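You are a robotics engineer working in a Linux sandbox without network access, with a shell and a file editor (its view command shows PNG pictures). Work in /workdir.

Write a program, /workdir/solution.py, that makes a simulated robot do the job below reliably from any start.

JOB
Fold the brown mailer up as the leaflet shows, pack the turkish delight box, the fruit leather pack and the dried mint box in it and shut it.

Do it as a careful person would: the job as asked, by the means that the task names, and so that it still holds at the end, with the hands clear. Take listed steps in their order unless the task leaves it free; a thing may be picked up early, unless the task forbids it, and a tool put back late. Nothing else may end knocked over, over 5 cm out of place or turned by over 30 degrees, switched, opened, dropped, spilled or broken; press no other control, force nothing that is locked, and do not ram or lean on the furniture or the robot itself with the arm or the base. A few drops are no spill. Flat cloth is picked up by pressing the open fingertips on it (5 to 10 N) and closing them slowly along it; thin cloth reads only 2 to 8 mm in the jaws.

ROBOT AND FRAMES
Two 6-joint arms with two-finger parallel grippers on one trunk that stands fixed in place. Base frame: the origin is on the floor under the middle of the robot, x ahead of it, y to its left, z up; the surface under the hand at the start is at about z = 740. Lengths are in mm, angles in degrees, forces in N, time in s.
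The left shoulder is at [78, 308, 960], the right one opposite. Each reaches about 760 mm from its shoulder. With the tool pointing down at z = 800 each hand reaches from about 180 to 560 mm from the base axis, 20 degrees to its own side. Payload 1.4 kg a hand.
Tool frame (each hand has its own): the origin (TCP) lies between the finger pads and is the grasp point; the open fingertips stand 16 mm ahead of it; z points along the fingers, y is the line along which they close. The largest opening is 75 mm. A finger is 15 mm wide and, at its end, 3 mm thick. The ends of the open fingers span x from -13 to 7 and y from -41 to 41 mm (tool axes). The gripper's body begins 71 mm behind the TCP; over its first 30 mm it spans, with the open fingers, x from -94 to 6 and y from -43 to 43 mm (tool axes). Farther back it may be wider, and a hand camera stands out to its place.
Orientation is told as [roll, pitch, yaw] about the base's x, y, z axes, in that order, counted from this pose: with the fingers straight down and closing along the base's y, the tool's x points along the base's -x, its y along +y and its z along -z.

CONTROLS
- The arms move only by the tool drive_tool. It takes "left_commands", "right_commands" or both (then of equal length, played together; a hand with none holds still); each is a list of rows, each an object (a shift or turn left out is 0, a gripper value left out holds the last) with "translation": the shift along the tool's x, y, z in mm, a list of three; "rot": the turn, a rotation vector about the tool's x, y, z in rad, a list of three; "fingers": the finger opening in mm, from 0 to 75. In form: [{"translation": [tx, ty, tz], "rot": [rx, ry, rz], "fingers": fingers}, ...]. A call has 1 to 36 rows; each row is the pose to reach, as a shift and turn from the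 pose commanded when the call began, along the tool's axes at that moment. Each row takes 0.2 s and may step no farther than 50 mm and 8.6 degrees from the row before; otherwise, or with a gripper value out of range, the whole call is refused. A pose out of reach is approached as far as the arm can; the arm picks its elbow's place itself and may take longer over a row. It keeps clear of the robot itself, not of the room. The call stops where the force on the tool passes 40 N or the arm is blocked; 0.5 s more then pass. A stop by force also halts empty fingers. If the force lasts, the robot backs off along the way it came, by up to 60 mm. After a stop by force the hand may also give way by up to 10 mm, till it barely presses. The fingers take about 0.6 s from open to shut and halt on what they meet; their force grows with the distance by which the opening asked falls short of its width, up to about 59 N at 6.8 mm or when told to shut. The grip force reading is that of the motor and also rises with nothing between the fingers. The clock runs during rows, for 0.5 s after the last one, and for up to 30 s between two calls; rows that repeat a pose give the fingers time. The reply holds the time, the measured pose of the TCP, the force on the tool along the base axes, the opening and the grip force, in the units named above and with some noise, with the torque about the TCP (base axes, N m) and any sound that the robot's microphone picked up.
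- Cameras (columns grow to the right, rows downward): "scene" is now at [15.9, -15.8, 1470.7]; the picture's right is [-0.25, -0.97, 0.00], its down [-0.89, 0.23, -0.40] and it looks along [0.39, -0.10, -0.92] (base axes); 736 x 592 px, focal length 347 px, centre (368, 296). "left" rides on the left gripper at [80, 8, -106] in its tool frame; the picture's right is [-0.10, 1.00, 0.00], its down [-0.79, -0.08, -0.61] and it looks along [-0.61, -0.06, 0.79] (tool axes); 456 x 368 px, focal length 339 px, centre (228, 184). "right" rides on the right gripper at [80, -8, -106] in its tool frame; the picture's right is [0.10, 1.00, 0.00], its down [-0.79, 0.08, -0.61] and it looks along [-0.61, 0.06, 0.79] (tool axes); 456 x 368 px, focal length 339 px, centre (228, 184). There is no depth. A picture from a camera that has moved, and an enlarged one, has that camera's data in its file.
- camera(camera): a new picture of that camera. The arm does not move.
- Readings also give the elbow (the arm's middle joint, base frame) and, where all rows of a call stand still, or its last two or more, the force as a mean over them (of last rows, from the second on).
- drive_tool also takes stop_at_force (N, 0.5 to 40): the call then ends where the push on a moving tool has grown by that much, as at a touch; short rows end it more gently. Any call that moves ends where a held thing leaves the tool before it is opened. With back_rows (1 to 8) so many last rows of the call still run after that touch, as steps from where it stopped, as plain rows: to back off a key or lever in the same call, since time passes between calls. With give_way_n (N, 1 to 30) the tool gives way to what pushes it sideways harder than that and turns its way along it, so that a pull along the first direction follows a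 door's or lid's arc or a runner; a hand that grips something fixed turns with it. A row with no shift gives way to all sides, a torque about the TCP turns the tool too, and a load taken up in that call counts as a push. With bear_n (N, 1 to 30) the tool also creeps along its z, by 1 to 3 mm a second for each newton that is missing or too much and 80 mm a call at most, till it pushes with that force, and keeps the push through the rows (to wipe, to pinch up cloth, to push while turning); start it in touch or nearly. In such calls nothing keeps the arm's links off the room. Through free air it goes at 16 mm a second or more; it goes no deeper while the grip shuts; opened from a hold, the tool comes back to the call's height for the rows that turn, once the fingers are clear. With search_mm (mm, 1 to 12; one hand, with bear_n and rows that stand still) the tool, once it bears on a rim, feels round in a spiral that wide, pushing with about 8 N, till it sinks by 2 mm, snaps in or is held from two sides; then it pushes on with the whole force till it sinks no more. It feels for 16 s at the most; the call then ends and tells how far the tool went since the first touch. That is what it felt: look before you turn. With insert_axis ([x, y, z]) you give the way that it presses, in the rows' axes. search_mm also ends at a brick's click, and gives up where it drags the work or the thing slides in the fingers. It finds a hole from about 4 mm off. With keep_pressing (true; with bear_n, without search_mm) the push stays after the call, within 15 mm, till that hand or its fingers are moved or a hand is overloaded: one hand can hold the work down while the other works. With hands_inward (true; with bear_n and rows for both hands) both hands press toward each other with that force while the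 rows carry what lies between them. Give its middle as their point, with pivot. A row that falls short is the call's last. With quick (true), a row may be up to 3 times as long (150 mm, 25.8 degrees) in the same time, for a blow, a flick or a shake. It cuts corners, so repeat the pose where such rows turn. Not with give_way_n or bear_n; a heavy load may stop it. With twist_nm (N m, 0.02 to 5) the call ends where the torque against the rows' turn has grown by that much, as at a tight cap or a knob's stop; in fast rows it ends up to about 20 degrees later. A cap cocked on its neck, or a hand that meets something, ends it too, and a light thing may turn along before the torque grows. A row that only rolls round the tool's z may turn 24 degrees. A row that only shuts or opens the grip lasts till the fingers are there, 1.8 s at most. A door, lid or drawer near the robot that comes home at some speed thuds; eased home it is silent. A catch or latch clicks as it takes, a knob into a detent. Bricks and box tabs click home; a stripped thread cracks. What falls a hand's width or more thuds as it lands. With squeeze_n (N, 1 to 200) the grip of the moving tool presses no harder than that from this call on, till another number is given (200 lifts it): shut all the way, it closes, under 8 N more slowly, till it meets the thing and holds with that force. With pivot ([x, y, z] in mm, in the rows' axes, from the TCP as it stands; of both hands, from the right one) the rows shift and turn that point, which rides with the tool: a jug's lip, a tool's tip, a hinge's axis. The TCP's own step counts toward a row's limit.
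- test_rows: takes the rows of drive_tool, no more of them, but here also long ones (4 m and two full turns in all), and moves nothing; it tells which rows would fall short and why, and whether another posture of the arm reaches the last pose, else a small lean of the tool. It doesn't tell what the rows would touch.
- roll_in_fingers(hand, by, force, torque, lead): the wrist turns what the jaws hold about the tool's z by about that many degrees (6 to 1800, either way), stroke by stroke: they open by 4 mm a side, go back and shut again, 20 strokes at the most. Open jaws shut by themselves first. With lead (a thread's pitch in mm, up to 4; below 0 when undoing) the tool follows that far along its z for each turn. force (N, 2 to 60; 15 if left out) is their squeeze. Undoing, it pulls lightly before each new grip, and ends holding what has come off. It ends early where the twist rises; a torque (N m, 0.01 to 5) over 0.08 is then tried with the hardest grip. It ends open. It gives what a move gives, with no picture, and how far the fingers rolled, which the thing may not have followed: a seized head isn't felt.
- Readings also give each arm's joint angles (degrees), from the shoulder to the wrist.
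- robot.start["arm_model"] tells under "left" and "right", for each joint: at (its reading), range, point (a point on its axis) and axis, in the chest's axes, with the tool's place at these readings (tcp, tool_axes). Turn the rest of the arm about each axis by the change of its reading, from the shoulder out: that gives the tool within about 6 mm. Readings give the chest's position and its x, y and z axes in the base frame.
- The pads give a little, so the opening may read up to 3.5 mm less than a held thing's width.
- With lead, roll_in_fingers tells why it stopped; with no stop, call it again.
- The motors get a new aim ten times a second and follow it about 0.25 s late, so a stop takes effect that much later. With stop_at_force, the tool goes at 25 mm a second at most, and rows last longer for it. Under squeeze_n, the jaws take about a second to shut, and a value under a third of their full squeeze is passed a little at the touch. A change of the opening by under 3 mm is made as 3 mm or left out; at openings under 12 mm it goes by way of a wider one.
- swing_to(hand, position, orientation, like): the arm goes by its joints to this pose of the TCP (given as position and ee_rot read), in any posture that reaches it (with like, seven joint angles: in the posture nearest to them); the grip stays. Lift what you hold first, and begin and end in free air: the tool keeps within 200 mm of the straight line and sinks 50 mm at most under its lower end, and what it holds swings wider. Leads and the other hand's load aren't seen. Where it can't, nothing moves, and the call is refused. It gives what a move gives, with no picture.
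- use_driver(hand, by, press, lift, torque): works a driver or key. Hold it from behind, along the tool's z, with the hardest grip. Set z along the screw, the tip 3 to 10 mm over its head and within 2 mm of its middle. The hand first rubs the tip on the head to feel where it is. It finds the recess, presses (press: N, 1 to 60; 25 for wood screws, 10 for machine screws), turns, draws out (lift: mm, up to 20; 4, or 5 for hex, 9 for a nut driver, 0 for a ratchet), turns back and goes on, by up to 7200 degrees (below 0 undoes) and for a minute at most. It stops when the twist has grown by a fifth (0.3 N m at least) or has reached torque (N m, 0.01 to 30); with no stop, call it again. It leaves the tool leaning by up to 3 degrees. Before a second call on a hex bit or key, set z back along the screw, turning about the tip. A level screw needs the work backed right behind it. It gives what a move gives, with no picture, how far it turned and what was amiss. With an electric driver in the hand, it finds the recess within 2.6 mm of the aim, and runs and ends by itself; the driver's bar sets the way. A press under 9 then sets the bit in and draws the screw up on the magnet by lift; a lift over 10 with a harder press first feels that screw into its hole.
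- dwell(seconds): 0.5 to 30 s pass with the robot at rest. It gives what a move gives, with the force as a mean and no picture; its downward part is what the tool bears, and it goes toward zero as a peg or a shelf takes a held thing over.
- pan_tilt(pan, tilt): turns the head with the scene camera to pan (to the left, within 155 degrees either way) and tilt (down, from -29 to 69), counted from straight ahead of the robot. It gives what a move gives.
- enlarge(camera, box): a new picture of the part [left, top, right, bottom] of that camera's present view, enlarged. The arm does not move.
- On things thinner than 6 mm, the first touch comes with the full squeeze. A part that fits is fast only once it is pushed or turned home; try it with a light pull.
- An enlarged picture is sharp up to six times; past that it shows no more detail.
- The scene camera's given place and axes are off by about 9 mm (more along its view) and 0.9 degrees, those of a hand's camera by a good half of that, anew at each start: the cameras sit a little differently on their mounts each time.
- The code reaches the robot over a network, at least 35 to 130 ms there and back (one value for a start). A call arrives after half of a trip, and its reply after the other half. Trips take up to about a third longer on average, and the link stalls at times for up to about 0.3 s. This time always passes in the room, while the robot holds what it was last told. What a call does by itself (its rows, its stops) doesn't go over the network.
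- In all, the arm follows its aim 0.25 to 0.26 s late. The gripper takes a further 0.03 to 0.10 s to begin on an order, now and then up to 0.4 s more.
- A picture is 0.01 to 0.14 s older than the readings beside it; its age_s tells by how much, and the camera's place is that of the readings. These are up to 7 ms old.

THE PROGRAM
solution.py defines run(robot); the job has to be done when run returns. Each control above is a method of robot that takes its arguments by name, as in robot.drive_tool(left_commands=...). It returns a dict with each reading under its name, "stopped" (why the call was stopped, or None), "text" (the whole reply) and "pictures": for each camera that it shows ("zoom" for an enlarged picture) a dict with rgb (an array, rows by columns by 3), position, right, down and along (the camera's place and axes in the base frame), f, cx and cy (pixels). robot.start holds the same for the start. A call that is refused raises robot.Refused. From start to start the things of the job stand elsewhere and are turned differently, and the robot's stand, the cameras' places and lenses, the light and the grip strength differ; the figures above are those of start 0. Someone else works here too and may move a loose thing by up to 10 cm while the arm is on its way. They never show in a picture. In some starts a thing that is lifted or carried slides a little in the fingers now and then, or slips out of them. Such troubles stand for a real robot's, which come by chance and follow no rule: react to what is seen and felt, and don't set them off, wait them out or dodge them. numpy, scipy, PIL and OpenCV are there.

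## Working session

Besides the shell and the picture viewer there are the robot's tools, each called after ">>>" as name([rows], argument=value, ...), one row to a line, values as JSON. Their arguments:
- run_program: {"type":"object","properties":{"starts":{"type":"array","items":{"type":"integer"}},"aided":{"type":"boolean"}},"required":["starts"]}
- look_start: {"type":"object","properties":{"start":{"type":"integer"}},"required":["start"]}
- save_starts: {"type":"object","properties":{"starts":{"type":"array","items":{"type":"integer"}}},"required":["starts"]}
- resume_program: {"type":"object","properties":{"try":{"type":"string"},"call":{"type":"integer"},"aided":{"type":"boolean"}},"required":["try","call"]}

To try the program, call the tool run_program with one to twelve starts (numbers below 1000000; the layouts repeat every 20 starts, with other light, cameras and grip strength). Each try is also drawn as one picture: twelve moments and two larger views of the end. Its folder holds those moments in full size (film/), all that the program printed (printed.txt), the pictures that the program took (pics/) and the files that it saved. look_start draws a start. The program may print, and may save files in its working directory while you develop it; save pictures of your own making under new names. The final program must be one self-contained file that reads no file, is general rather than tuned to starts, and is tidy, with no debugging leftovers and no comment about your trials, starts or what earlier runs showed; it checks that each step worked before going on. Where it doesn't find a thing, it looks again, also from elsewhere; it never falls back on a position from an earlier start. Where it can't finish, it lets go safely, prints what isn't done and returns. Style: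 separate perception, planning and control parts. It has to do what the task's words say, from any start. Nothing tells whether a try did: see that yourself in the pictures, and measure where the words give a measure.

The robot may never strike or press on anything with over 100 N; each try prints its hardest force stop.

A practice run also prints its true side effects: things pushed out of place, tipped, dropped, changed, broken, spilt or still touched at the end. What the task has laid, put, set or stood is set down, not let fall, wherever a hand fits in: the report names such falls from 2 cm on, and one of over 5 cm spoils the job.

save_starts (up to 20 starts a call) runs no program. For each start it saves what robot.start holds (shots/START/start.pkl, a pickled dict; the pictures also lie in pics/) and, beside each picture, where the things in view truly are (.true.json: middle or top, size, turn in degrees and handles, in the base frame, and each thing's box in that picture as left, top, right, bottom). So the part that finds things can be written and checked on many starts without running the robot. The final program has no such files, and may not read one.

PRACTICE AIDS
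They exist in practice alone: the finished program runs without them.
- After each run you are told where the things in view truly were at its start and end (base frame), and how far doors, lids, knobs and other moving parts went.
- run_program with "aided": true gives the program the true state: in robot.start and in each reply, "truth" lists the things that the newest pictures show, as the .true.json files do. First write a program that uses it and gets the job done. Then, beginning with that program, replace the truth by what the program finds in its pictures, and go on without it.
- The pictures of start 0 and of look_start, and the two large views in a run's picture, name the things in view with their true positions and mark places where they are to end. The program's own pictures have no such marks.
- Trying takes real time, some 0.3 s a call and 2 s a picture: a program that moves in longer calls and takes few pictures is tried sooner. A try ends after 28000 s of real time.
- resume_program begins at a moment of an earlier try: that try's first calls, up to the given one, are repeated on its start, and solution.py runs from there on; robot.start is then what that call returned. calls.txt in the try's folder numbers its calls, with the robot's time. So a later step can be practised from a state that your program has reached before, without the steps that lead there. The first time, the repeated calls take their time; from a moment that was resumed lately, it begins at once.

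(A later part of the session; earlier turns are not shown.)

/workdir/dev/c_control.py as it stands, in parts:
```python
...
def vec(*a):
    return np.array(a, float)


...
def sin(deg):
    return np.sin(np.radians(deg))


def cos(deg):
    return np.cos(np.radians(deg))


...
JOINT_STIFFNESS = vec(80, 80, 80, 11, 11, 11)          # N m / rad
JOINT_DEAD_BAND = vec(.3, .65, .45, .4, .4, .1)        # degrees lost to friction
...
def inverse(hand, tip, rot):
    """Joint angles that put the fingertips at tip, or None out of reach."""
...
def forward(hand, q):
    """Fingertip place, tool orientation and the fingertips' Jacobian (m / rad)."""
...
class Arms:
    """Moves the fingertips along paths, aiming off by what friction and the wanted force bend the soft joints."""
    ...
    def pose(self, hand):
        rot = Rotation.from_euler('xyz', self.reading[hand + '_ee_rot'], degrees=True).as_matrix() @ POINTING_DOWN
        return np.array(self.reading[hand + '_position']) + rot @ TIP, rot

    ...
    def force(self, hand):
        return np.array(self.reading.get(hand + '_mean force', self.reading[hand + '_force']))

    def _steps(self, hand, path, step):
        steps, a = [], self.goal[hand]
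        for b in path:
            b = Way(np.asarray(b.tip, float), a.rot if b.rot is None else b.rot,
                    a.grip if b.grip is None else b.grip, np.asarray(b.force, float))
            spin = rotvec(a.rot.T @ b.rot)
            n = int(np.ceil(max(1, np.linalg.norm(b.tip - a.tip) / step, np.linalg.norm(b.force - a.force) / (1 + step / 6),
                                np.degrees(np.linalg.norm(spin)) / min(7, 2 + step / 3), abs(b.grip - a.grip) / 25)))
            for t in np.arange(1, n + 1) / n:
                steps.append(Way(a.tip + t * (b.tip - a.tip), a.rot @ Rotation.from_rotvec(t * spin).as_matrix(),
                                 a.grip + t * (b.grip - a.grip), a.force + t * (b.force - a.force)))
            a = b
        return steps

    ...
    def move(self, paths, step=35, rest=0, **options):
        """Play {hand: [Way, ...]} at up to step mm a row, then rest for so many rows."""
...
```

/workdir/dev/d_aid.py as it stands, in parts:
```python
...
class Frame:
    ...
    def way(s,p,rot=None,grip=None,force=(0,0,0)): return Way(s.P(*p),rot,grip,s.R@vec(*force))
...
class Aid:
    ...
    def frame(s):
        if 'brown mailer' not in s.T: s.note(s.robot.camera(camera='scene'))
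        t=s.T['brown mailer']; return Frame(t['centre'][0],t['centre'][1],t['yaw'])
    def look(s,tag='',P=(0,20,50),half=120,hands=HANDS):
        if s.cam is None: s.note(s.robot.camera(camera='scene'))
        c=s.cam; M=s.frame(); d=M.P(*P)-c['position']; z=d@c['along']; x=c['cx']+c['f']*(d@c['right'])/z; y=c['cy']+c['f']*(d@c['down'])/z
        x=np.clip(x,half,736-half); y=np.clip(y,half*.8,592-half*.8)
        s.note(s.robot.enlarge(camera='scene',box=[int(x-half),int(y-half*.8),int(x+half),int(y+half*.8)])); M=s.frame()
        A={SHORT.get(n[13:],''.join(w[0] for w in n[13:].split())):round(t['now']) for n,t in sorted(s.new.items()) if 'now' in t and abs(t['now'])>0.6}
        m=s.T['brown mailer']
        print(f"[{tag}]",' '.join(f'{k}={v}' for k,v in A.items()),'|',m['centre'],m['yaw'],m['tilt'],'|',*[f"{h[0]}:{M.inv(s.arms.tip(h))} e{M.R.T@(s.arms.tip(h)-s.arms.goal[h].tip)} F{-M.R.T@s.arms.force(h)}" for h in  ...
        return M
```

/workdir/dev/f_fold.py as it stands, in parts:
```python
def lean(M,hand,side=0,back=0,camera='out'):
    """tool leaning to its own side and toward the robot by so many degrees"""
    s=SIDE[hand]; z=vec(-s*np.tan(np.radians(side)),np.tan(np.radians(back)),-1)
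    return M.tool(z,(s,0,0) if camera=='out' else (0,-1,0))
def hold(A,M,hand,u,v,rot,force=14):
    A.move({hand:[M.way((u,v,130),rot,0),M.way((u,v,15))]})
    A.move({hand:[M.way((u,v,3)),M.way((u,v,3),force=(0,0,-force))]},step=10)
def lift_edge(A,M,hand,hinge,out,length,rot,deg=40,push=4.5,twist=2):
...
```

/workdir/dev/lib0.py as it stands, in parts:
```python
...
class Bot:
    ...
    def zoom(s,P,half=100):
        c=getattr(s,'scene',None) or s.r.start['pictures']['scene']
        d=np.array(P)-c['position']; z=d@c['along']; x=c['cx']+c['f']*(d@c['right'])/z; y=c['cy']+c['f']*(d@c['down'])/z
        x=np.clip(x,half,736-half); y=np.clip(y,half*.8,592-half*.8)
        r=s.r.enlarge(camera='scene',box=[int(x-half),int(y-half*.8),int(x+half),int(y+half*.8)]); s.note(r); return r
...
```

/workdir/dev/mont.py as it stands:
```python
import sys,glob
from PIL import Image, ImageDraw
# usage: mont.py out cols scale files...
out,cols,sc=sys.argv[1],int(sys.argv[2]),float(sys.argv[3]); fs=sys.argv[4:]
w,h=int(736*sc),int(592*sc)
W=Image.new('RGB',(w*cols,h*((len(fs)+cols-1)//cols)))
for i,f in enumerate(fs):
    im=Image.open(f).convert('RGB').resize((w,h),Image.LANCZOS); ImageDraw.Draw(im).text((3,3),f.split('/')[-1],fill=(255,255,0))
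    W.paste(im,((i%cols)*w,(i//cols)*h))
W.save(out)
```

>>> run_program(starts=[7], aided=true)

```text
start 7: the program ran to its end; ended at 25 s after 17 calls; force stops 0; side effects: parcel is still touched; parcel right back ear is still touched; picture: runs/010_start7/film.png
truly, at the start (base frame, mm): brown mailer middle [322.0, -32.0, 741.0], turned -76.0 degrees; turkish delight box middle [512.0, 265.0, 751.0], turned 23.0 degrees; brown mailer inside top [326.0, -31.0, 743.0], turned -76.0 degrees; fruit leather pack middle [563.0, 176.0, 749.0], turned 8.0 degrees; dried mint box middle [366.0, 329.0, 749.0], turned 113.0 degrees; brown mailer right outer wall middle [352.0, -155.0, 741.0], turned to -0.0 degrees (shut 90.0, open 0.0); brown mailer front wall middle [236.0, -53.0, 741.0], turned to 0.0 degrees (shut 90.0, open 0.0); brown mailer back wall middle [409.0, -11.0, 741.0], turned to -0.0 degrees (shut 90.0, open 0.0); brown mailer right front ear middle [265.0, -165.0, 741.0], turned to -0.0 degrees (shut 90.0, open 0.0); brown mailer right back ear middle [435.0, -123.0, 741.0], turned to 0.0 degrees (shut 90.0, open 0.0); brown mailer right wall top middle [361.0, -189.0, 741.0], turned to 0.0 degrees (shut 90.0, open 0.0); brown mailer right inner wall middle [369.0, -224.0, 741.0], turned to 0.0 degrees (shut 90.0, open 0.0); brown mailer left outer wall middle [293.0, 90.0, 741.0], turned to -0.0 degrees (shut 90.0, open 0.0); brown mailer left inner wall middle [276.0, 159.0, 741.0], turned to 0.0 degrees (shut 90.0, open 0.0); brown mailer left front ear middle [210.0, 59.0, 741.0], turned to -0.0 degrees (shut 90.0, open 0.0); brown mailer left back ear middle [380.0, 100.0, 741.0], turned to 0.0 degrees (shut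 90.0, open 0.0)
truly, at the end (base frame, mm): brown mailer middle [327.0, -31.0, 741.0], turned -74.0 degrees; turkish delight box middle [512.0, 265.0, 751.0], turned 23.0 degrees; brown mailer inside top [331.0, -30.0, 743.0], turned -74.0 degrees; fruit leather pack middle [563.0, 176.0, 749.0], turned 8.0 degrees; dried mint box middle [366.0, 329.0, 749.0], turned 113.0 degrees; brown mailer right outer wall middle [363.0, -152.0, 742.0], turned to 0.0 degrees (shut 90.0, open 0.0); brown mailer right back ear middle [439.0, -103.0, 765.0], turned to 66.7 degrees (shut 90.0, open 0.0); brown mailer left outer wall middle [292.0, 90.0, 742.0], turned to 0.5 degrees (shut 90.0, open 0.0); brown mailer right wall top middle [373.0, -187.0, 742.0], turned to 0.0 degrees (shut 90.0, open 0.0); brown mailer left front ear middle [211.0, 55.0, 742.0], turned to 0.5 degrees (shut 90.0, open 0.0); brown mailer front wall middle [242.0, -56.0, 742.0], turned to 0.0 degrees (shut 90.0, open 0.0); brown mailer left wall top middle [282.0, 124.0, 742.0], turned to -0.0 degrees (shut 90.0, open 0.0); brown mailer right inner wall middle [382.0, -220.0, 742.0], turned to 0.0 degrees (shut 90.0, open 0.0); brown mailer left back ear middle [380.0, 104.0, 742.0], turned to 0.0 degrees (shut 90.0, open 0.0); brown mailer right front ear middle [275.0, -166.0, 742.0], turned to 0.0 degrees (shut 90.0, open 0.0); brown mailer back wall middle [413.0, -6.0, 742.0], turned to 0.3 degrees (shut 90.0, open 0.0)
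truly, parts that move: brown mailer right outer wall turns from 90 (shut) to 0 (open) degrees: -0 at the start, -0 to -0 on the way, 0 at the end; brown mailer front wall turns from 90 (shut) to 0 (open) degrees: 0 at the start, 0 to 0 on the way, 0 at the end; brown mailer back wall turns from 90 (shut) to 0 (open) degrees: -0 at the start, -0 to 5.7 on the way, 0.3 at the end; brown mailer right front ear turns from 90 (shut) to 0 (open) degrees: -0 at the start, -0 to -0 on the way, 0 at the end; brown mailer right back ear turns from 90 (shut) to 0 (open) degrees: 0 at the start, 0 to 97.5 on the way, 66.7 at the end; brown mailer right wall top turns from 90 (shut) to 0 (open) degrees: 0 at the start, 0 to 0 on the way, 0 at the end; brown mailer right inner wall turns from 90 (shut) to 0 (open) degrees: 0 at the start, 0 to 0 on the way, 0 at the end; brown mailer left outer wall turns from 90 (shut) to 0 (open) degrees: -0 at the start, -0 to 0.5 on the way, 0.5 at the end
[ear] rbe=38 | [325.0, -33.0, 741.0] -76.0 0 | r:[129.1  80.9  34. ] e[-2.  -0.4  2.6] F[-4.6  1.  -2.6]
[under] rbe=33 | [325.0, -33.0, 741.0] -76.0 0 | r:[103.5  97.    0.2] e[ 0.2 -0.4 -2.8] F[-3.3 -1.6  0.1]
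[25] B=6 rbe=47 | [328.0, -31.0, 742.0] -73.0 0 | r:[90.1 96.   6.1] e[ 7.8  6.8 -9.9] F[-2.7 -1.9  5.1]
[55] rbe=98 | [327.0, -31.0, 741.0] -74.0 0 | r:[84.1 67.9 32.3] e[  3.6 -10.7  -3.2] F[-0.8  2.2 -0.2]
[95] rbe=87 | [327.0, -31.0, 741.0] -74.0 0 | r:[78.3 38.7 46.8] e[ -1.2 -11.    0.1] F[-0.9 -0.6 -0.8]
[115] rbe=67 | [327.0, -31.0, 741.0] -74.0 0 | r:[79.  19.9 42.1] e[ -0.  -14.2  -2.3] F[-0.2  1.6 -1.6]
```

```bash
cd /workdir; cat > z.sh <<'EOF'
#!/bin/bash
# z.sh [run number] [cols] [scale] [sed selection]
d=$(ls -d runs/${1:-}* | tail -1)
python3 dev/mont.py tmp/a.png ${2:-3} ${3:-0.6} $(ls $d/pics/*zoom.png | sed -n "${4:-p}")
EOF
chmod +x z.sh; ./z.sh 010 2 0.8 '2,5p'
```

```text
(no output)
```

View /workdir/tmp/a.png

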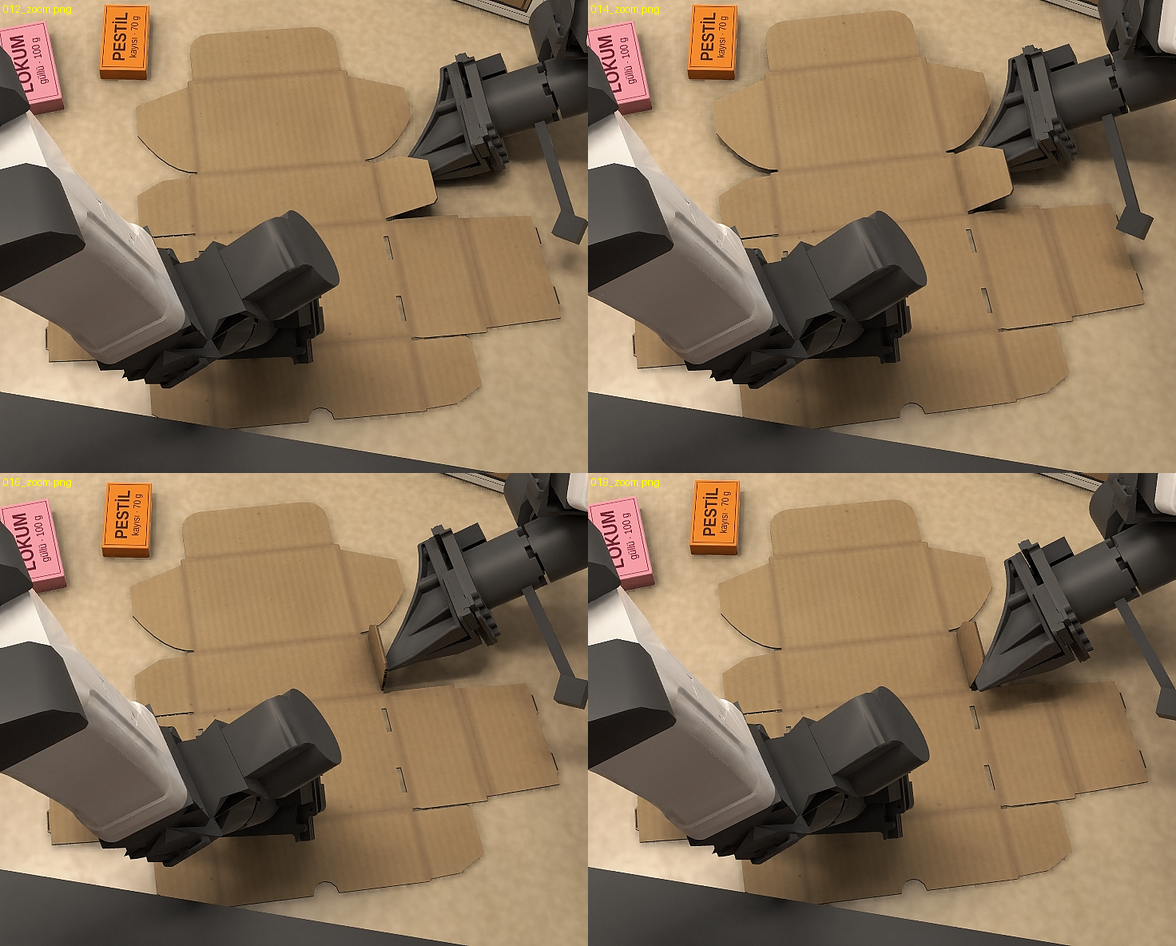

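```bash
cd /workdir; python3 - <<'EOF'
s=open('dev/c_control.py').read()
s=s.replace('''    def _steps(self''','''    def push(self, hand):
        """The force that the fingertips exert, reckoned from how far the joints are bent."""
        q = inverse(hand, *self.pose(hand))
        bent = inverse(hand, *self.aim[hand]) - q - self.drift[hand]
        noise = JOINT_STIFFNESS * np.radians(JOINT_DEAD_BAND + .1)
        return np.linalg.lstsq(forward(hand, q)[2].T / noise[:, None], JOINT_STIFFNESS * np.radians(bent) / noise, rcond=None)[0]

    def _steps(self''')
open('dev/c_control.py','w').write(s)
s=open('dev/d_aid.py').read()
s=s.replace("F{-M.R.T@s.arms.force(h)}","F{M.R.T@s.arms.push(h)}")
open('dev/d_aid.py','w').write(s)
s=open('dev/f_fold.py').read()
s=s[:s.index('def run')]+'''
def front_wall(A,D,M):
    h='right'; u=50
    RL=lean(M,'left',35,0); R=lean(M,h,25,5)
    A.move({'left':[M.way((-45,15,130),RL,0)],h:[M.way((u,-140,130),R,0)]})
    hold(A,M,'left',-45,15,RL)
    p=lift_edge(A,M,h,(u,-56.5),(0,-1),65,R,40,push=5,twist=2.5); D.look('lift',hands=[h])
    A.move({h:[M.way((u,-135,30)),M.way((u,-135,2))]},step=15); D.look('free',hands=[h])
    E=lambda a: (u,-56.5-65*cos(a)-7,max(1,65*sin(a)-18))
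    A.move({h:[M.way(E(15)),M.way(E(15),force=(0,3,0))]+[M.way(E(a),force=(0,3,1.5)) for a in (20,30,40,50)]},step=6); D.look(50,hands=[h])
    A.move({h:[M.way(E(a),force=(0,3,1)) for a in (60,70,80)]},step=6); D.look(80,hands=[h])
    W=lambda a,r=47: (u,-56.5-r*cos(a)-5*sin(a),1.5+r*sin(a)-3*cos(a))
    for a in (90,100,110,120):
        A.move({h:[M.way(W(a),force=vec(0,sin(a),cos(a))*3)]},step=6); D.look(a,hands=[h])
    A.move({h:[M.way(W(120),force=(0,2,-5))]},step=6)
    A.move({'left':[M.way((-45,15,3)),M.way((-70,15,90)),M.way((-150,15,130))]},step=20); D.look('alone',hands=[h])
    A.move({h:[M.way(W(a),force=(0,1,-6)) for a in (130,140,150)]},step=6); D.look(150,hands=[h])
    A.move({h:[M.way(W(a),force=(0,0,-7)) for a in (160,170,180)]},step=6); D.look(180,hands=[h])
    A.move({h:[M.way(W(a),force=(0,0,-3)) for a in (160,140,120,100)]+[M.way(W(70)),M.way((u,-100,130))]},step=8); M=D.look('rest',hands=[h])
    hold(A,M,'left',-45,15,RL)
    A.move({h:[M.way((u,-20,130)),M.way((u,-20,50))]})
    for a in (60,30,5):
        A.move({h:[M.way((u,-56.5-47*cos(x)+4*sin(x),4+47*sin(x)),force=vec(0,-sin(x),-cos(x))*3) for x in range(90,a-1,-10)]},step=8); D.look(f'back {a}',hands=[h])
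        A.move({h:[M.way((u,-56.5-47*cos(x)+4*sin(x),4+47*sin(x))) for x in range(a,131,10)]},step=12); D.look('rest',hands=[h])
def run(robot):
    A=Arms(robot); D=Aid(robot,A); M=D.frame()
    front_wall(A,D,M)
'''
open('dev/f_fold.py','w').write(s)
EOF
cat dev/c_control.py dev/d_aid.py dev/f_fold.py > solution.py
```

```text
(no output)
```

>>> run_program(starts=[7], aided=true)

```text
start 7: the program crashed; ended at 9 s after 4 calls; force stops 0; side effects: parcel is still touched; picture: runs/011_start7/film.png
truly, at the start (base frame, mm): brown mailer middle [322.0, -32.0, 741.0], turned -76.0 degrees; turkish delight box middle [512.0, 265.0, 751.0], turned 23.0 degrees; brown mailer inside top [326.0, -31.0, 743.0], turned -76.0 degrees; fruit leather pack middle [563.0, 176.0, 749.0], turned 8.0 degrees; dried mint box middle [366.0, 329.0, 749.0], turned 113.0 degrees; brown mailer right outer wall middle [352.0, -155.0, 741.0], turned to -0.0 degrees (shut 90.0, open 0.0); brown mailer front wall middle [236.0, -53.0, 741.0], turned to 0.0 degrees (shut 90.0, open 0.0); brown mailer back wall middle [409.0, -11.0, 741.0], turned to -0.0 degrees (shut 90.0, open 0.0); brown mailer right front ear middle [265.0, -165.0, 741.0], turned to -0.0 degrees (shut 90.0, open 0.0); brown mailer right back ear middle [435.0, -123.0, 741.0], turned to 0.0 degrees (shut 90.0, open 0.0); brown mailer right wall top middle [361.0, -189.0, 741.0], turned to 0.0 degrees (shut 90.0, open 0.0); brown mailer right inner wall middle [369.0, -224.0, 741.0], turned to 0.0 degrees (shut 90.0, open 0.0); brown mailer left outer wall middle [293.0, 90.0, 741.0], turned to -0.0 degrees (shut 90.0, open 0.0); brown mailer left inner wall middle [276.0, 159.0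, 741.0], turned to 0.0 degrees (shut 90.0, open 0.0); brown mailer left front ear middle [210.0, 59.0, 741.0], turned to -0.0 degrees (shut 90.0, open 0.0); brown mailer left back ear middle [380.0, 100.0, 741.0], turned to 0.0 degrees (shut 90.0, open 0.0)
truly, at the end (base frame, mm): brown mailer middle [323.0, -33.0, 741.0], turned -76.0 degrees; turkish delight box middle [512.0, 265.0, 751.0], turned 23.0 degrees; brown mailer inside top [327.0, -32.0, 743.0], turned -76.0 degrees; fruit leather pack middle [563.0, 176.0, 749.0], turned 8.0 degrees; dried mint box middle [366.0, 329.0, 749.0], turned 113.0 degrees; brown mailer left outer wall middle [293.0, 89.0, 742.0], turned to 0.0 degrees (shut 90.0, open 0.0); brown mailer left back ear middle [381.0, 99.0, 742.0], turned to 0.0 degrees (shut 90.0, open 0.0); brown mailer right front ear middle [266.0, -166.0, 742.0], turned to 0.0 degrees (shut 90.0, open 0.0); brown mailer front wall middle [237.0, -54.0, 742.0], turned to 0.0 degrees (shut 90.0, open 0.0); brown mailer left wall top middle [285.0, 124.0, 742.0], turned to -0.0 degrees (shut 90.0, open 0.0); brown mailer back wall middle [410.0, -12.0, 741.0], turned to 0.0 degrees (shut 90.0, open 0.0); brown mailer left front ear middle [211.0, 57.0, 742.0], turned to 0.0 degrees (shut 90.0, open 0.0); brown mailer left inner wall middle [277.0, 158.0, 742.0], turned to -0.0 degrees (shut 90.0, open 0.0); brown mailer right outer wall middle [353.0, -156.0, 742.0], turned to 0.0 degrees (shut 90.0, open 0.0); brown mailer left lid wing middle [470.0, 111.0, 742.0], turned to 0.0 degrees (shut 90.0, open 0.0); brown mailer lid middle [495.0, 8.0, 741.0], turned to -0.0 degrees (shut 90.0, open 0.0)
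truly, parts that move: brown mailer right outer wall turns from 90 (shut) to 0 (open) degrees: -0 at the start, -0 to -0 on the way, 0 at the end; brown mailer front wall turns from 90 (shut) to 0 (open) degrees: 0 at the start, 0 to 0 on the way, 0 at the end; brown mailer back wall turns from 90 (shut) to 0 (open) degrees: -0 at the start, -0 to -0 on the way, 0 at the end; brown mailer right front ear turns from 90 (shut) to 0 (open) degrees: -0 at the start, -0 to -0 on the way, 0 at the end; brown mailer right back ear turns from 90 (shut) to 0 (open) degrees: 0 at the start, 0 to 0 on the way, 0 at the end; brown mailer right wall top turns from 90 (shut) to 0 (open) degrees: 0 at the start, 0 to 0 on the way, 0 at the end; brown mailer right inner wall turns from 90 (shut) to 0 (open) degrees: 0 at the start, 0 to 0 on the way, 0 at the end; brown mailer left outer wall turns from 90 (shut) to 0 (open) degrees: -0 at the start, -0 to -0 on the way, 0 at the end
!!! None 
Traceback (most recent call last):
  File "solution.py", line 303, in run
    front_wall(A,D,M)
    ~~~~~~~~~~^^^^^^^
  File "solution.py", line 283, in front_wall
    p=lift_edge(A,M,h,(u,-56.5),(0,-1),65,R,40,push=5,twist=2.5); D.look('lift',hands=[h])
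  File "solution.py", line 258, in lift_edge
    A.move({hand:[M.way(P+20*UP,rot,0)]})
    ~~~~~~^^^^^^^^^^^^^^^^^^^^^^^^^^^^^^^
  File "solution.py", line 209, in move
    self.after(ends)
    ~~~~~~~~~~^^^^^^
  File "solution.py", line 218, in after
    raise Failure('stopped')
<run_path>.Failure: stopped
```

```bash
cd /workdir && ls -la . dev runs && cat dev/c_control.py
```

```text
.:
total 52
drwxr-xr-x  8 agent agent  4096 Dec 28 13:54 .
drwxr-xr-x 22 root  root   4096 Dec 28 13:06 ..
drwxr-xr-x  2 agent agent  4096 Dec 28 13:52 dev
drwxr-xr-x  2 agent agent  4096 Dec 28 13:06 pics
drwxr-xr-x 12 agent agent  4096 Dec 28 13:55 runs
drwxr-xr-x 22 agent agent  4096 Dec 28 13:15 shots
-rw-r--r--  1 agent agent 15180 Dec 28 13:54 solution.py
drwxr-xr-x  3 agent agent  4096 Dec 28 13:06 start0
drwxr-xr-x  2 agent agent  4096 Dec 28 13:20 tmp
-rwxr-xr-x  1 agent agent   188 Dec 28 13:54 z.sh

dev:
total 72
drwxr-xr-x 2 agent agent 4096 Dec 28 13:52 .
drwxr-xr-x 8 agent agent 4096 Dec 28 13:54 ..
-rw-r--r-- 1 agent agent 9515 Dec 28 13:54 c_control.py
-rw-r--r-- 1 agent agent 1813 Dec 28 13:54 d_aid.py
-rw-r--r-- 1 agent agent  568 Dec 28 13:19 e1.py
-rw-r--r-- 1 agent agent 1101 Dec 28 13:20 e2.py
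-rw-r--r-- 1 agent agent 1455 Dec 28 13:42 e3.py
-rw-r--r-- 1 agent agent  567 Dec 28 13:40 e4.py
-rw-r--r-- 1 agent agent 3852 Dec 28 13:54 f_fold.py
-rw-r--r-- 1 agent agent  356 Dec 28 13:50 io.py
-rw-r--r-- 1 agent agent 2393 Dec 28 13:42 kin.py
-rw-r--r-- 1 agent agent 4594 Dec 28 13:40 lib0.py
-rw-r--r-- 1 agent agent  459 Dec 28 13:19 mont.py
-rw-r--r-- 1 agent agent 1029 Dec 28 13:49 rect.py

runs:
total 48
drwxr-xr-x 12 agent agent 4096 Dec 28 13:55 .
drwxr-xr-x  8 agent agent 4096 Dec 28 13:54 ..
drwxr-xr-x  4 agent agent 4096 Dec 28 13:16 002_start2
drwxr-xr-x  4 agent agent 4096 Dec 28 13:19 003_start7
drwxr-xr-x  4 agent agent 4096 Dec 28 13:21 004_start7
drwxr-xr-x  4 agent agent 4096 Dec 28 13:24 005_start7
drwxr-xr-x  4 agent agent 4096 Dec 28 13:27 006_start7
drwxr-xr-x  4 agent agent 4096 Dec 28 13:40 007_start7
drwxr-xr-x  4 agent agent 4096 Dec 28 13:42 008_start7
drwxr-xr-x  4 agent agent 4096 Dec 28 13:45 009_start7
drwxr-xr-x  4 agent agent 4096 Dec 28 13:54 010_start7
drwxr-xr-x  4 agent agent 4096 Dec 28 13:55 011_start7
import numpy as np
from collections import namedtuple
from scipy.spatial.transform import Rotation

HANDS = ('left', 'right')
SIDE = {'left': -1, 'right': 1}
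OTHER = {'left': 'right', 'right': 'left'}
UP = np.array([0., 0., 1.])


def vec(*a):
    return np.array(a, float)


def unit(a):
    a = np.asarray(a, float)
    return a / np.linalg.norm(a)


def turn(axis, deg):
    return Rotation.from_rotvec(unit(axis) * np.radians(deg)).as_matrix()


def rotvec(m):
    return Rotation.from_matrix(m).as_rotvec()


def sin(deg):
    return np.sin(np.radians(deg))


def cos(deg):
    return np.cos(np.radians(deg))


def tool_axes(along, camera_side):
    """Tool orientation from the way the fingers point and the side its camera is on."""
    z = unit(along)
    x = unit(np.asarray(camera_side, float) - np.dot(camera_side, z) * z)
    return np.column_stack([x, np.cross(z, x), z])


# ---------------------------------------------------------------- kinematics

UPPER_ARM, FOREARM, WRIST_LINK, ELBOW_BEND = 264.0, 252.2, 74.0, 13.76
TIP = vec(0, 0, 16)                     # fingertips in the tool frame
WRIST = vec(-44.1, 0, -166.3)           # wrist centre in the tool frame
POINTING_DOWN = np.diag([-1., 1., -1.])
JOINT_RANGE = np.array([[-148, 173], [-88, 118], [24, 175], [-88, 88], [2, 178], [-118, 118]], float)
JOINT_STIFFNESS = vec(80, 80, 80, 11, 11, 11)          # N m / rad
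JOINT_DEAD_BAND = vec(.3, .65, .45, .4, .4, .1)        # degrees lost to friction


def shoulder(hand):
    return vec(60, -300 * SIDE[hand], 960)


def inverse(hand, tip, rot):
    """Joint angles that put the fingertips at tip, or None out of reach."""
    s = SIDE[hand]
    wrist = tip + rot @ (WRIST - TIP) - shoulder(hand)
    swing = np.degrees(np.arctan2(wrist[1], wrist[0]))
    out, across = vec(cos(swing), sin(swing), 0), vec(-sin(swing), cos(swing), 0)
    z = rot[:, 2]
    link = unit(z - (z @ across) * across)
    joint = wrist - WRIST_LINK * link
    r, h = joint @ out - 20, joint[2]
    d = np.hypot(r, h)
    if d >= UPPER_ARM + FOREARM:
        return None
    lift = 90 - np.degrees(np.arctan2(h, r) + np.arccos((UPPER_ARM ** 2 + d * d - FOREARM ** 2) / (2 * UPPER_ARM * d)))
    elbow = 180 + ELBOW_BEND - np.degrees(np.arccos((UPPER_ARM ** 2 + FOREARM ** 2 - d * d) / (2 * UPPER_ARM * FOREARM)))
    pitch = 180 - np.degrees(np.arctan2(link @ out, -link[2])) - lift - elbow
    yaw = 90 - s * np.degrees(np.arctan2(z @ across, z @ link))
    x0 = np.cross(across, link)
    roll = s * np.degrees(np.arctan2(rot[:, 0] @ np.cross(z, x0), rot[:, 0] @ x0))
    return vec(s * swing, lift, elbow, pitch, yaw, roll)


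def forward(hand, q):
    """Fingertip place, tool orientation and the fingertips' Jacobian (m / rad)."""
    s = SIDE[hand]
    out, across = vec(cos(s * q[0]), sin(s * q[0]), 0), vec(-sin(s * q[0]), cos(s * q[0]), 0)

    def link(deg):
        return sin(deg) * out + cos(deg) * UP
    base = shoulder(hand)
    lift = base + 20 * out
    elbow = lift + UPPER_ARM * link(q[1])
    pitch = elbow + FOREARM * link(q[1] + q[2] - ELBOW_BEND)
    last = link(q[1] + q[2] + q[3])
    wrist = pitch + WRIST_LINK * last
    z = cos(s * (90 - q[4])) * last + sin(s * (90 - q[4])) * across
    x0 = np.cross(across, last)
    x = cos(s * q[5]) * x0 + sin(s * q[5]) * np.cross(z, x0)
    rot = np.column_stack([x, np.cross(z, x), z])
    tip = wrist - rot @ (WRIST - TIP)
    axes = [(base, s * UP), (lift, across), (elbow, across), (pitch, across), (wrist, s * x0), (wrist, s * z)]
    return tip, rot, np.column_stack([np.cross(a, tip - o) / 1000 for o, a in axes])


def joint_margin(hand, tip, rot):
    q = inverse(hand, tip, rot)
    return -90. if q is None else min((q - JOINT_RANGE[:, 0]).min(), (JOINT_RANGE[:, 1] - q).min())


def reachable(hand, tip, rot, margin=4):
    """The orientation, leaned outward as little as the arm needs to reach tip."""
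    across = np.cross(tip - shoulder(hand), UP)
    for lean in np.arange(0, 60, .5):
        leaned = turn(across, lean) @ rot
        if joint_margin(hand, tip, leaned) >= margin:
            return leaned
    raise Failure('a place is out of reach of the %s hand: %s' % (hand, np.round(tip)))


# ------------------------------------------------------------------- control

class Failure(Exception):
    """A step that could not be done."""


Way = namedtuple('Way', 'tip rot grip force', defaults=(None, None, (0, 0, 0)))
Way.__doc__ = 'Where the fingertips shall be, the tool orientation, the opening and the force to exert there.'


class Arms:
    """Moves the fingertips along paths, aiming off by what friction and the wanted force bend the soft joints."""

    def __init__(self, robot):
        self.robot = robot
        self.reading = robot.start
        self.aim, self.goal, self.drift = {}, {}, {}
        for hand in HANDS:
            self.restart(hand)

    def restart(self, hand):
        self.aim[hand] = self.pose(hand)
        self.goal[hand] = Way(*self.pose(hand), self.goal[hand].grip if hand in self.goal else self.width(hand), np.zeros(3))
        self.drift[hand] = np.zeros(6)

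    def pose(self, hand):
        rot = Rotation.from_euler('xyz', self.reading[hand + '_ee_rot'], degrees=True).as_matrix() @ POINTING_DOWN
        return np.array(self.reading[hand + '_position']) + rot @ TIP, rot

    def tip(self, hand):
        return self.pose(hand)[0]

    def width(self, hand):
        return float(np.clip(self.reading[hand + '_gripper_width'], 0, 75))

    def force(self, hand):
        return np.array(self.reading.get(hand + '_mean force', self.reading[hand + '_force']))

    def push(self, hand):
        """The force that the fingertips exert, reckoned from how far the joints are bent."""
        q = inverse(hand, *self.pose(hand))
        bent = inverse(hand, *self.aim[hand]) - q - self.drift[hand]
        noise = JOINT_STIFFNESS * np.radians(JOINT_DEAD_BAND + .1)
        return np.linalg.lstsq(forward(hand, q)[2].T / noise[:, None], JOINT_STIFFNESS * np.radians(bent) / noise, rcond=None)[0]

    def _steps(self, hand, path, step):
        steps, a = [], self.goal[hand]
        for b in path:
            b = Way(np.asarray(b.tip, float), a.rot if b.rot is None else b.rot,
                    a.grip if b.grip is None else b.grip, np.asarray(b.force, float))
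            spin = rotvec(a.rot.T @ b.rot)
            n = int(np.ceil(max(1, np.linalg.norm(b.tip - a.tip) / step, np.linalg.norm(b.force - a.force) / (1 + step / 6),
                                np.degrees(np.linalg.norm(spin)) / min(7, 2 + step / 3), abs(b.grip - a.grip) / 25)))
            for t in np.arange(1, n + 1) / n:
                steps.append(Way(a.tip + t * (b.tip - a.tip), a.rot @ Rotation.from_rotvec(t * spin).as_matrix(),
                                 a.grip + t * (b.grip - a.grip), a.force + t * (b.force - a.force)))
            a = b
        return steps

    def _aims(self, hand, steps):
        last = self.goal[hand]
        before = inverse(hand, last.tip, reachable(hand, last.tip, last.rot, 0 if joint_margin(hand, last.tip, last.rot) < 0 else 4))
        aims, drift, (tip0, rot0) = [], self.drift[hand], self.aim[hand]
        for way in steps:
            q = inverse(hand, way.tip, reachable(hand, way.tip, way.rot))
            drift = np.clip(drift + 3 * (q - before), -JOINT_DEAD_BAND, JOINT_DEAD_BAND)
            before = q
            bend = np.degrees(forward(hand, q)[2].T @ way.force / JOINT_STIFFNESS)
            tip, rot, _ = forward(hand, np.clip(q + drift + bend, JOINT_RANGE[:, 0] - [0, 0, 6, 0, 0, 0], JOINT_RANGE[:, 1]))
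            spin = rotvec(rot0.T @ rot)
            n = int(np.ceil(max(1, np.linalg.norm(tip - tip0) / 46, np.degrees(np.linalg.norm(spin)) / 8.3)))
            for t in np.arange(1, n + 1) / n:
                aims.append((tip0 + t * (tip - tip0), rot0 @ Rotation.from_rotvec(t * spin).as_matrix(), way, drift))
            tip0, rot0 = tip, rot
        return aims

    def move(self, paths, step=35, rest=0, **options):
        """Play {hand: [Way, ...]} at up to step mm a row, then rest for so many rows."""
        aims = {hand: self._aims(hand, self._steps(hand, path, step)) for hand, path in paths.items()}
        count = max(len(a) for a in aims.values()) + rest
        for first in range(0, count, 36):
            rows, ends = {}, {}
            for hand, a in aims.items():
                tip0, rot0 = self.aim[hand]
                chunk = [a[min(i, len(a) - 1)] for i in range(first, min(first + 36, count))]
                rows[hand + '_commands'] = [
                    {'translation': (rot0.T @ (tip - rot @ TIP - tip0) + TIP).tolist(),
                     'rot': rotvec(rot0.T @ rot).tolist(), 'fingers': float(way.grip)} for tip, rot, way, _ in chunk]
                ends[hand] = chunk[-1]
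            self.reading = self.robot.drive_tool(**rows, **options)
            for hand, (tip, rot, way, drift) in ends.items():
                self.aim[hand], self.goal[hand], self.drift[hand] = (tip, rot), way, drift
            self.after(ends)
        return self.reading

    def after(self, ends):
        text = self.reading['text']
        if self.reading['stopped'] or 'short' in text:
            print('!!!', self.reading['stopped'], text.split('time_s')[0])
            for hand in ends:
                self.restart(hand)
            raise Failure('stopped')
        extra = [l for l in text.split('\n') if not l.startswith(('left', 'right', 'chest', 'head', 'time'))]
        if extra: print('   >>', extra)
```

```bash
cd /workdir && cat dev/d_aid.py dev/f_fold.py && cat z.sh
```

```text
import pickle
np.set_printoptions(precision=1, suppress=True, linewidth=200)
class Frame:
    def __init__(s,x,y,yaw):
        s.R=turn(UP,yaw); s.o=vec(x,y,740)
    def P(s,u,v,z): return s.o+s.R@vec(u,v,z)
    def inv(s,p): return s.R.T@(np.array(p)-s.o)
    def tool(s,z,x): return s.R@tool_axes(z,x)
    def way(s,p,rot=None,grip=None,force=(0,0,0)): return Way(s.P(*p),rot,grip,s.R@vec(*force))
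SHORT={'front wall':'F','back wall':'B','lid':'lid','tuck flap':'tuck'}
class Aid:
    def __init__(s,robot,arms):
        s.robot=robot; s.arms=arms; s.T={}; s.cam=None; s.note(robot.start)
    def note(s,r):
        s.new={t['name']:t for t in r.get('truth',[])}; s.T.update(s.new)
        if 'scene' in r.get('pictures',{}): s.cam=r['pictures']['scene']
    def frame(s):
        if 'brown mailer' not in s.T: s.note(s.robot.camera(camera='scene'))
        t=s.T['brown mailer']; return Frame(t['centre'][0],t['centre'][1],t['yaw'])
    def look(s,tag='',P=(0,20,50),half=120,hands=HANDS):
        if s.cam is None: s.note(s.robot.camera(camera='scene'))
        c=s.cam; M=s.frame(); d=M.P(*P)-c['position']; z=d@c['along']; x=c['cx']+c['f']*(d@c['right'])/z; y=c['cy']+c['f']*(d@c['down'])/z
        x=np.clip(x,half,736-half); y=np.clip(y,half*.8,592-half*.8)
        s.note(s.robot.enlarge(camera='scene',box=[int(x-half),int(y-half*.8),int(x+half),int(y+half*.8)])); M=s.frame()
        A={SHORT.get(n[13:],''.join(w[0] for w in n[13:].split())):round(t['now']) for n,t in sorted(s.new.items()) if 'now' in t and abs(t['now'])>0.6}
        m=s.T['brown mailer']
        print(f"[{tag}]",' '.join(f'{k}={v}' for k,v in A.items()),'|',m['centre'],m['yaw'],m['tilt'],'|',*[f"{h[0]}:{M.inv(s.arms.tip(h))} e{M.R.T@(s.arms.tip(h)-s.arms.goal[h].tip)} F{M.R.T@s.arms.push(h)}" for h in hands])
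        return M
def lean(M,hand,side=0,back=0,camera='out'):
    """tool leaning to its own side and toward the robot by so many degrees"""
    s=SIDE[hand]; z=vec(-s*np.tan(np.radians(side)),np.tan(np.radians(back)),-1)
    return M.tool(z,(s,0,0) if camera=='out' else (0,-1,0))
def hold(A,M,hand,u,v,rot,force=14):
    A.move({hand:[M.way((u,v,130),rot,0),M.way((u,v,15))]})
    A.move({hand:[M.way((u,v,3)),M.way((u,v,3),force=(0,0,-force))]},step=10)
def lift_edge(A,M,hand,hinge,out,length,rot,deg=40,push=4.5,twist=2):
    hinge=vec(*hinge,0); out=vec(*out,0); P=hinge+out*(length+16)
    A.move({hand:[M.way(P+20*UP,rot,0)]})
    path=[M.way(P),M.way(P,force=-1.5*UP),M.way(hinge+out*(length+3),force=-1.5*UP-out*1.5),M.way(hinge+out*(length+3),force=-1.5*UP-out*(push+1))]
    for a in np.arange(4,deg+1,4):
        e=cos(a)*out+sin(a)*UP; n=cos(a)*UP-sin(a)*out
        path.append(M.way(hinge+3*out+length*e-2*UP,force=-push*e+n*min(twist,a/8)))
    A.move({hand:path},step=6)
    return hinge+3*out+length*e
def back_wall(A,D,M):
    h='right'
    A.move({'left':[M.way((-45,-15,130),lean(M,'left',30,20),0)],h:[M.way((160,84,130),lean(M,h,0,10,'front'),0)]})
    hold(A,M,'left',-45,-15,lean(M,'left',30,20))
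    p=lift_edge(A,M,h,(90,84),(1,0),52,lean(M,h,0,10,'front'),40); D.look('ear',hands=[h])
    R=lambda el,yaw: M.tool((-cos(el)*cos(yaw),cos(el)*sin(yaw),-sin(el)),(0,-1,0))
    A.move({h:[M.way((160,90,25)),M.way((165,100,20),R(30,0))]},step=15)
    A.move({h:[M.way((155,100,3)),M.way((150,100,3),force=(0,0,-1)),M.way((105,100,3),force=(-2,0,-1))]},step=8); D.look('under',hands=[h])
    W=lambda a,u=78,r=45: (u,56.5+r*cos(a)+5*sin(a),1.5+r*sin(a)-5*cos(a))
    A.move({h:[M.way((92,100,3),force=(-3,0,0)),M.way(W(15,85),force=(-2,0,1)),M.way(W(25),force=(-1,0,1))]},step=5); D.look('25',hands=[h])
    for seg in ((35,45,55),(65,75,85,95),(105,115)):
        A.move({h:[M.way(W(a),R(30,-a/10),force=vec(0,-sin(a),cos(a))*(.8+a/50)) for a in seg]},step=8); D.look(seg[-1],hands=[h])

def front_wall(A,D,M):
    h='right'; u=50
    RL=lean(M,'left',35,0); R=lean(M,h,25,5)
    A.move({'left':[M.way((-45,15,130),RL,0)],h:[M.way((u,-140,130),R,0)]})
    hold(A,M,'left',-45,15,RL)
    p=lift_edge(A,M,h,(u,-56.5),(0,-1),65,R,40,push=5,twist=2.5); D.look('lift',hands=[h])
    A.move({h:[M.way((u,-135,30)),M.way((u,-135,2))]},step=15); D.look('free',hands=[h])
    E=lambda a: (u,-56.5-65*cos(a)-7,max(1,65*sin(a)-18))
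    A.move({h:[M.way(E(15)),M.way(E(15),force=(0,3,0))]+[M.way(E(a),force=(0,3,1.5)) for a in (20,30,40,50)]},step=6); D.look(50,hands=[h])
    A.move({h:[M.way(E(a),force=(0,3,1)) for a in (60,70,80)]},step=6); D.look(80,hands=[h])
    W=lambda a,r=47: (u,-56.5-r*cos(a)-5*sin(a),1.5+r*sin(a)-3*cos(a))
    for a in (90,100,110,120):
        A.move({h:[M.way(W(a),force=vec(0,sin(a),cos(a))*3)]},step=6); D.look(a,hands=[h])
    A.move({h:[M.way(W(120),force=(0,2,-5))]},step=6)
    A.move({'left':[M.way((-45,15,3)),M.way((-70,15,90)),M.way((-150,15,130))]},step=20); D.look('alone',hands=[h])
    A.move({h:[M.way(W(a),force=(0,1,-6)) for a in (130,140,150)]},step=6); D.look(150,hands=[h])
    A.move({h:[M.way(W(a),force=(0,0,-7)) for a in (160,170,180)]},step=6); D.look(180,hands=[h])
    A.move({h:[M.way(W(a),force=(0,0,-3)) for a in (160,140,120,100)]+[M.way(W(70)),M.way((u,-100,130))]},step=8); M=D.look('rest',hands=[h])
    hold(A,M,'left',-45,15,RL)
    A.move({h:[M.way((u,-20,130)),M.way((u,-20,50))]})
    for a in (60,30,5):
        A.move({h:[M.way((u,-56.5-47*cos(x)+4*sin(x),4+47*sin(x)),force=vec(0,-sin(x),-cos(x))*3) for x in range(90,a-1,-10)]},step=8); D.look(f'back {a}',hands=[h])
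        A.move({h:[M.way((u,-56.5-47*cos(x)+4*sin(x),4+47*sin(x))) for x in range(a,131,10)]},step=12); D.look('rest',hands=[h])
def run(robot):
    A=Arms(robot); D=Aid(robot,A); M=D.frame()
    front_wall(A,D,M)
#!/bin/bash
# z.sh [run number] [cols] [scale] [sed selection]
d=$(ls -d runs/${1:-}* | tail -1)
python3 dev/mont.py tmp/a.png ${2:-3} ${3:-0.6} $(ls $d/pics/*zoom.png | sed -n "${4:-p}")
```

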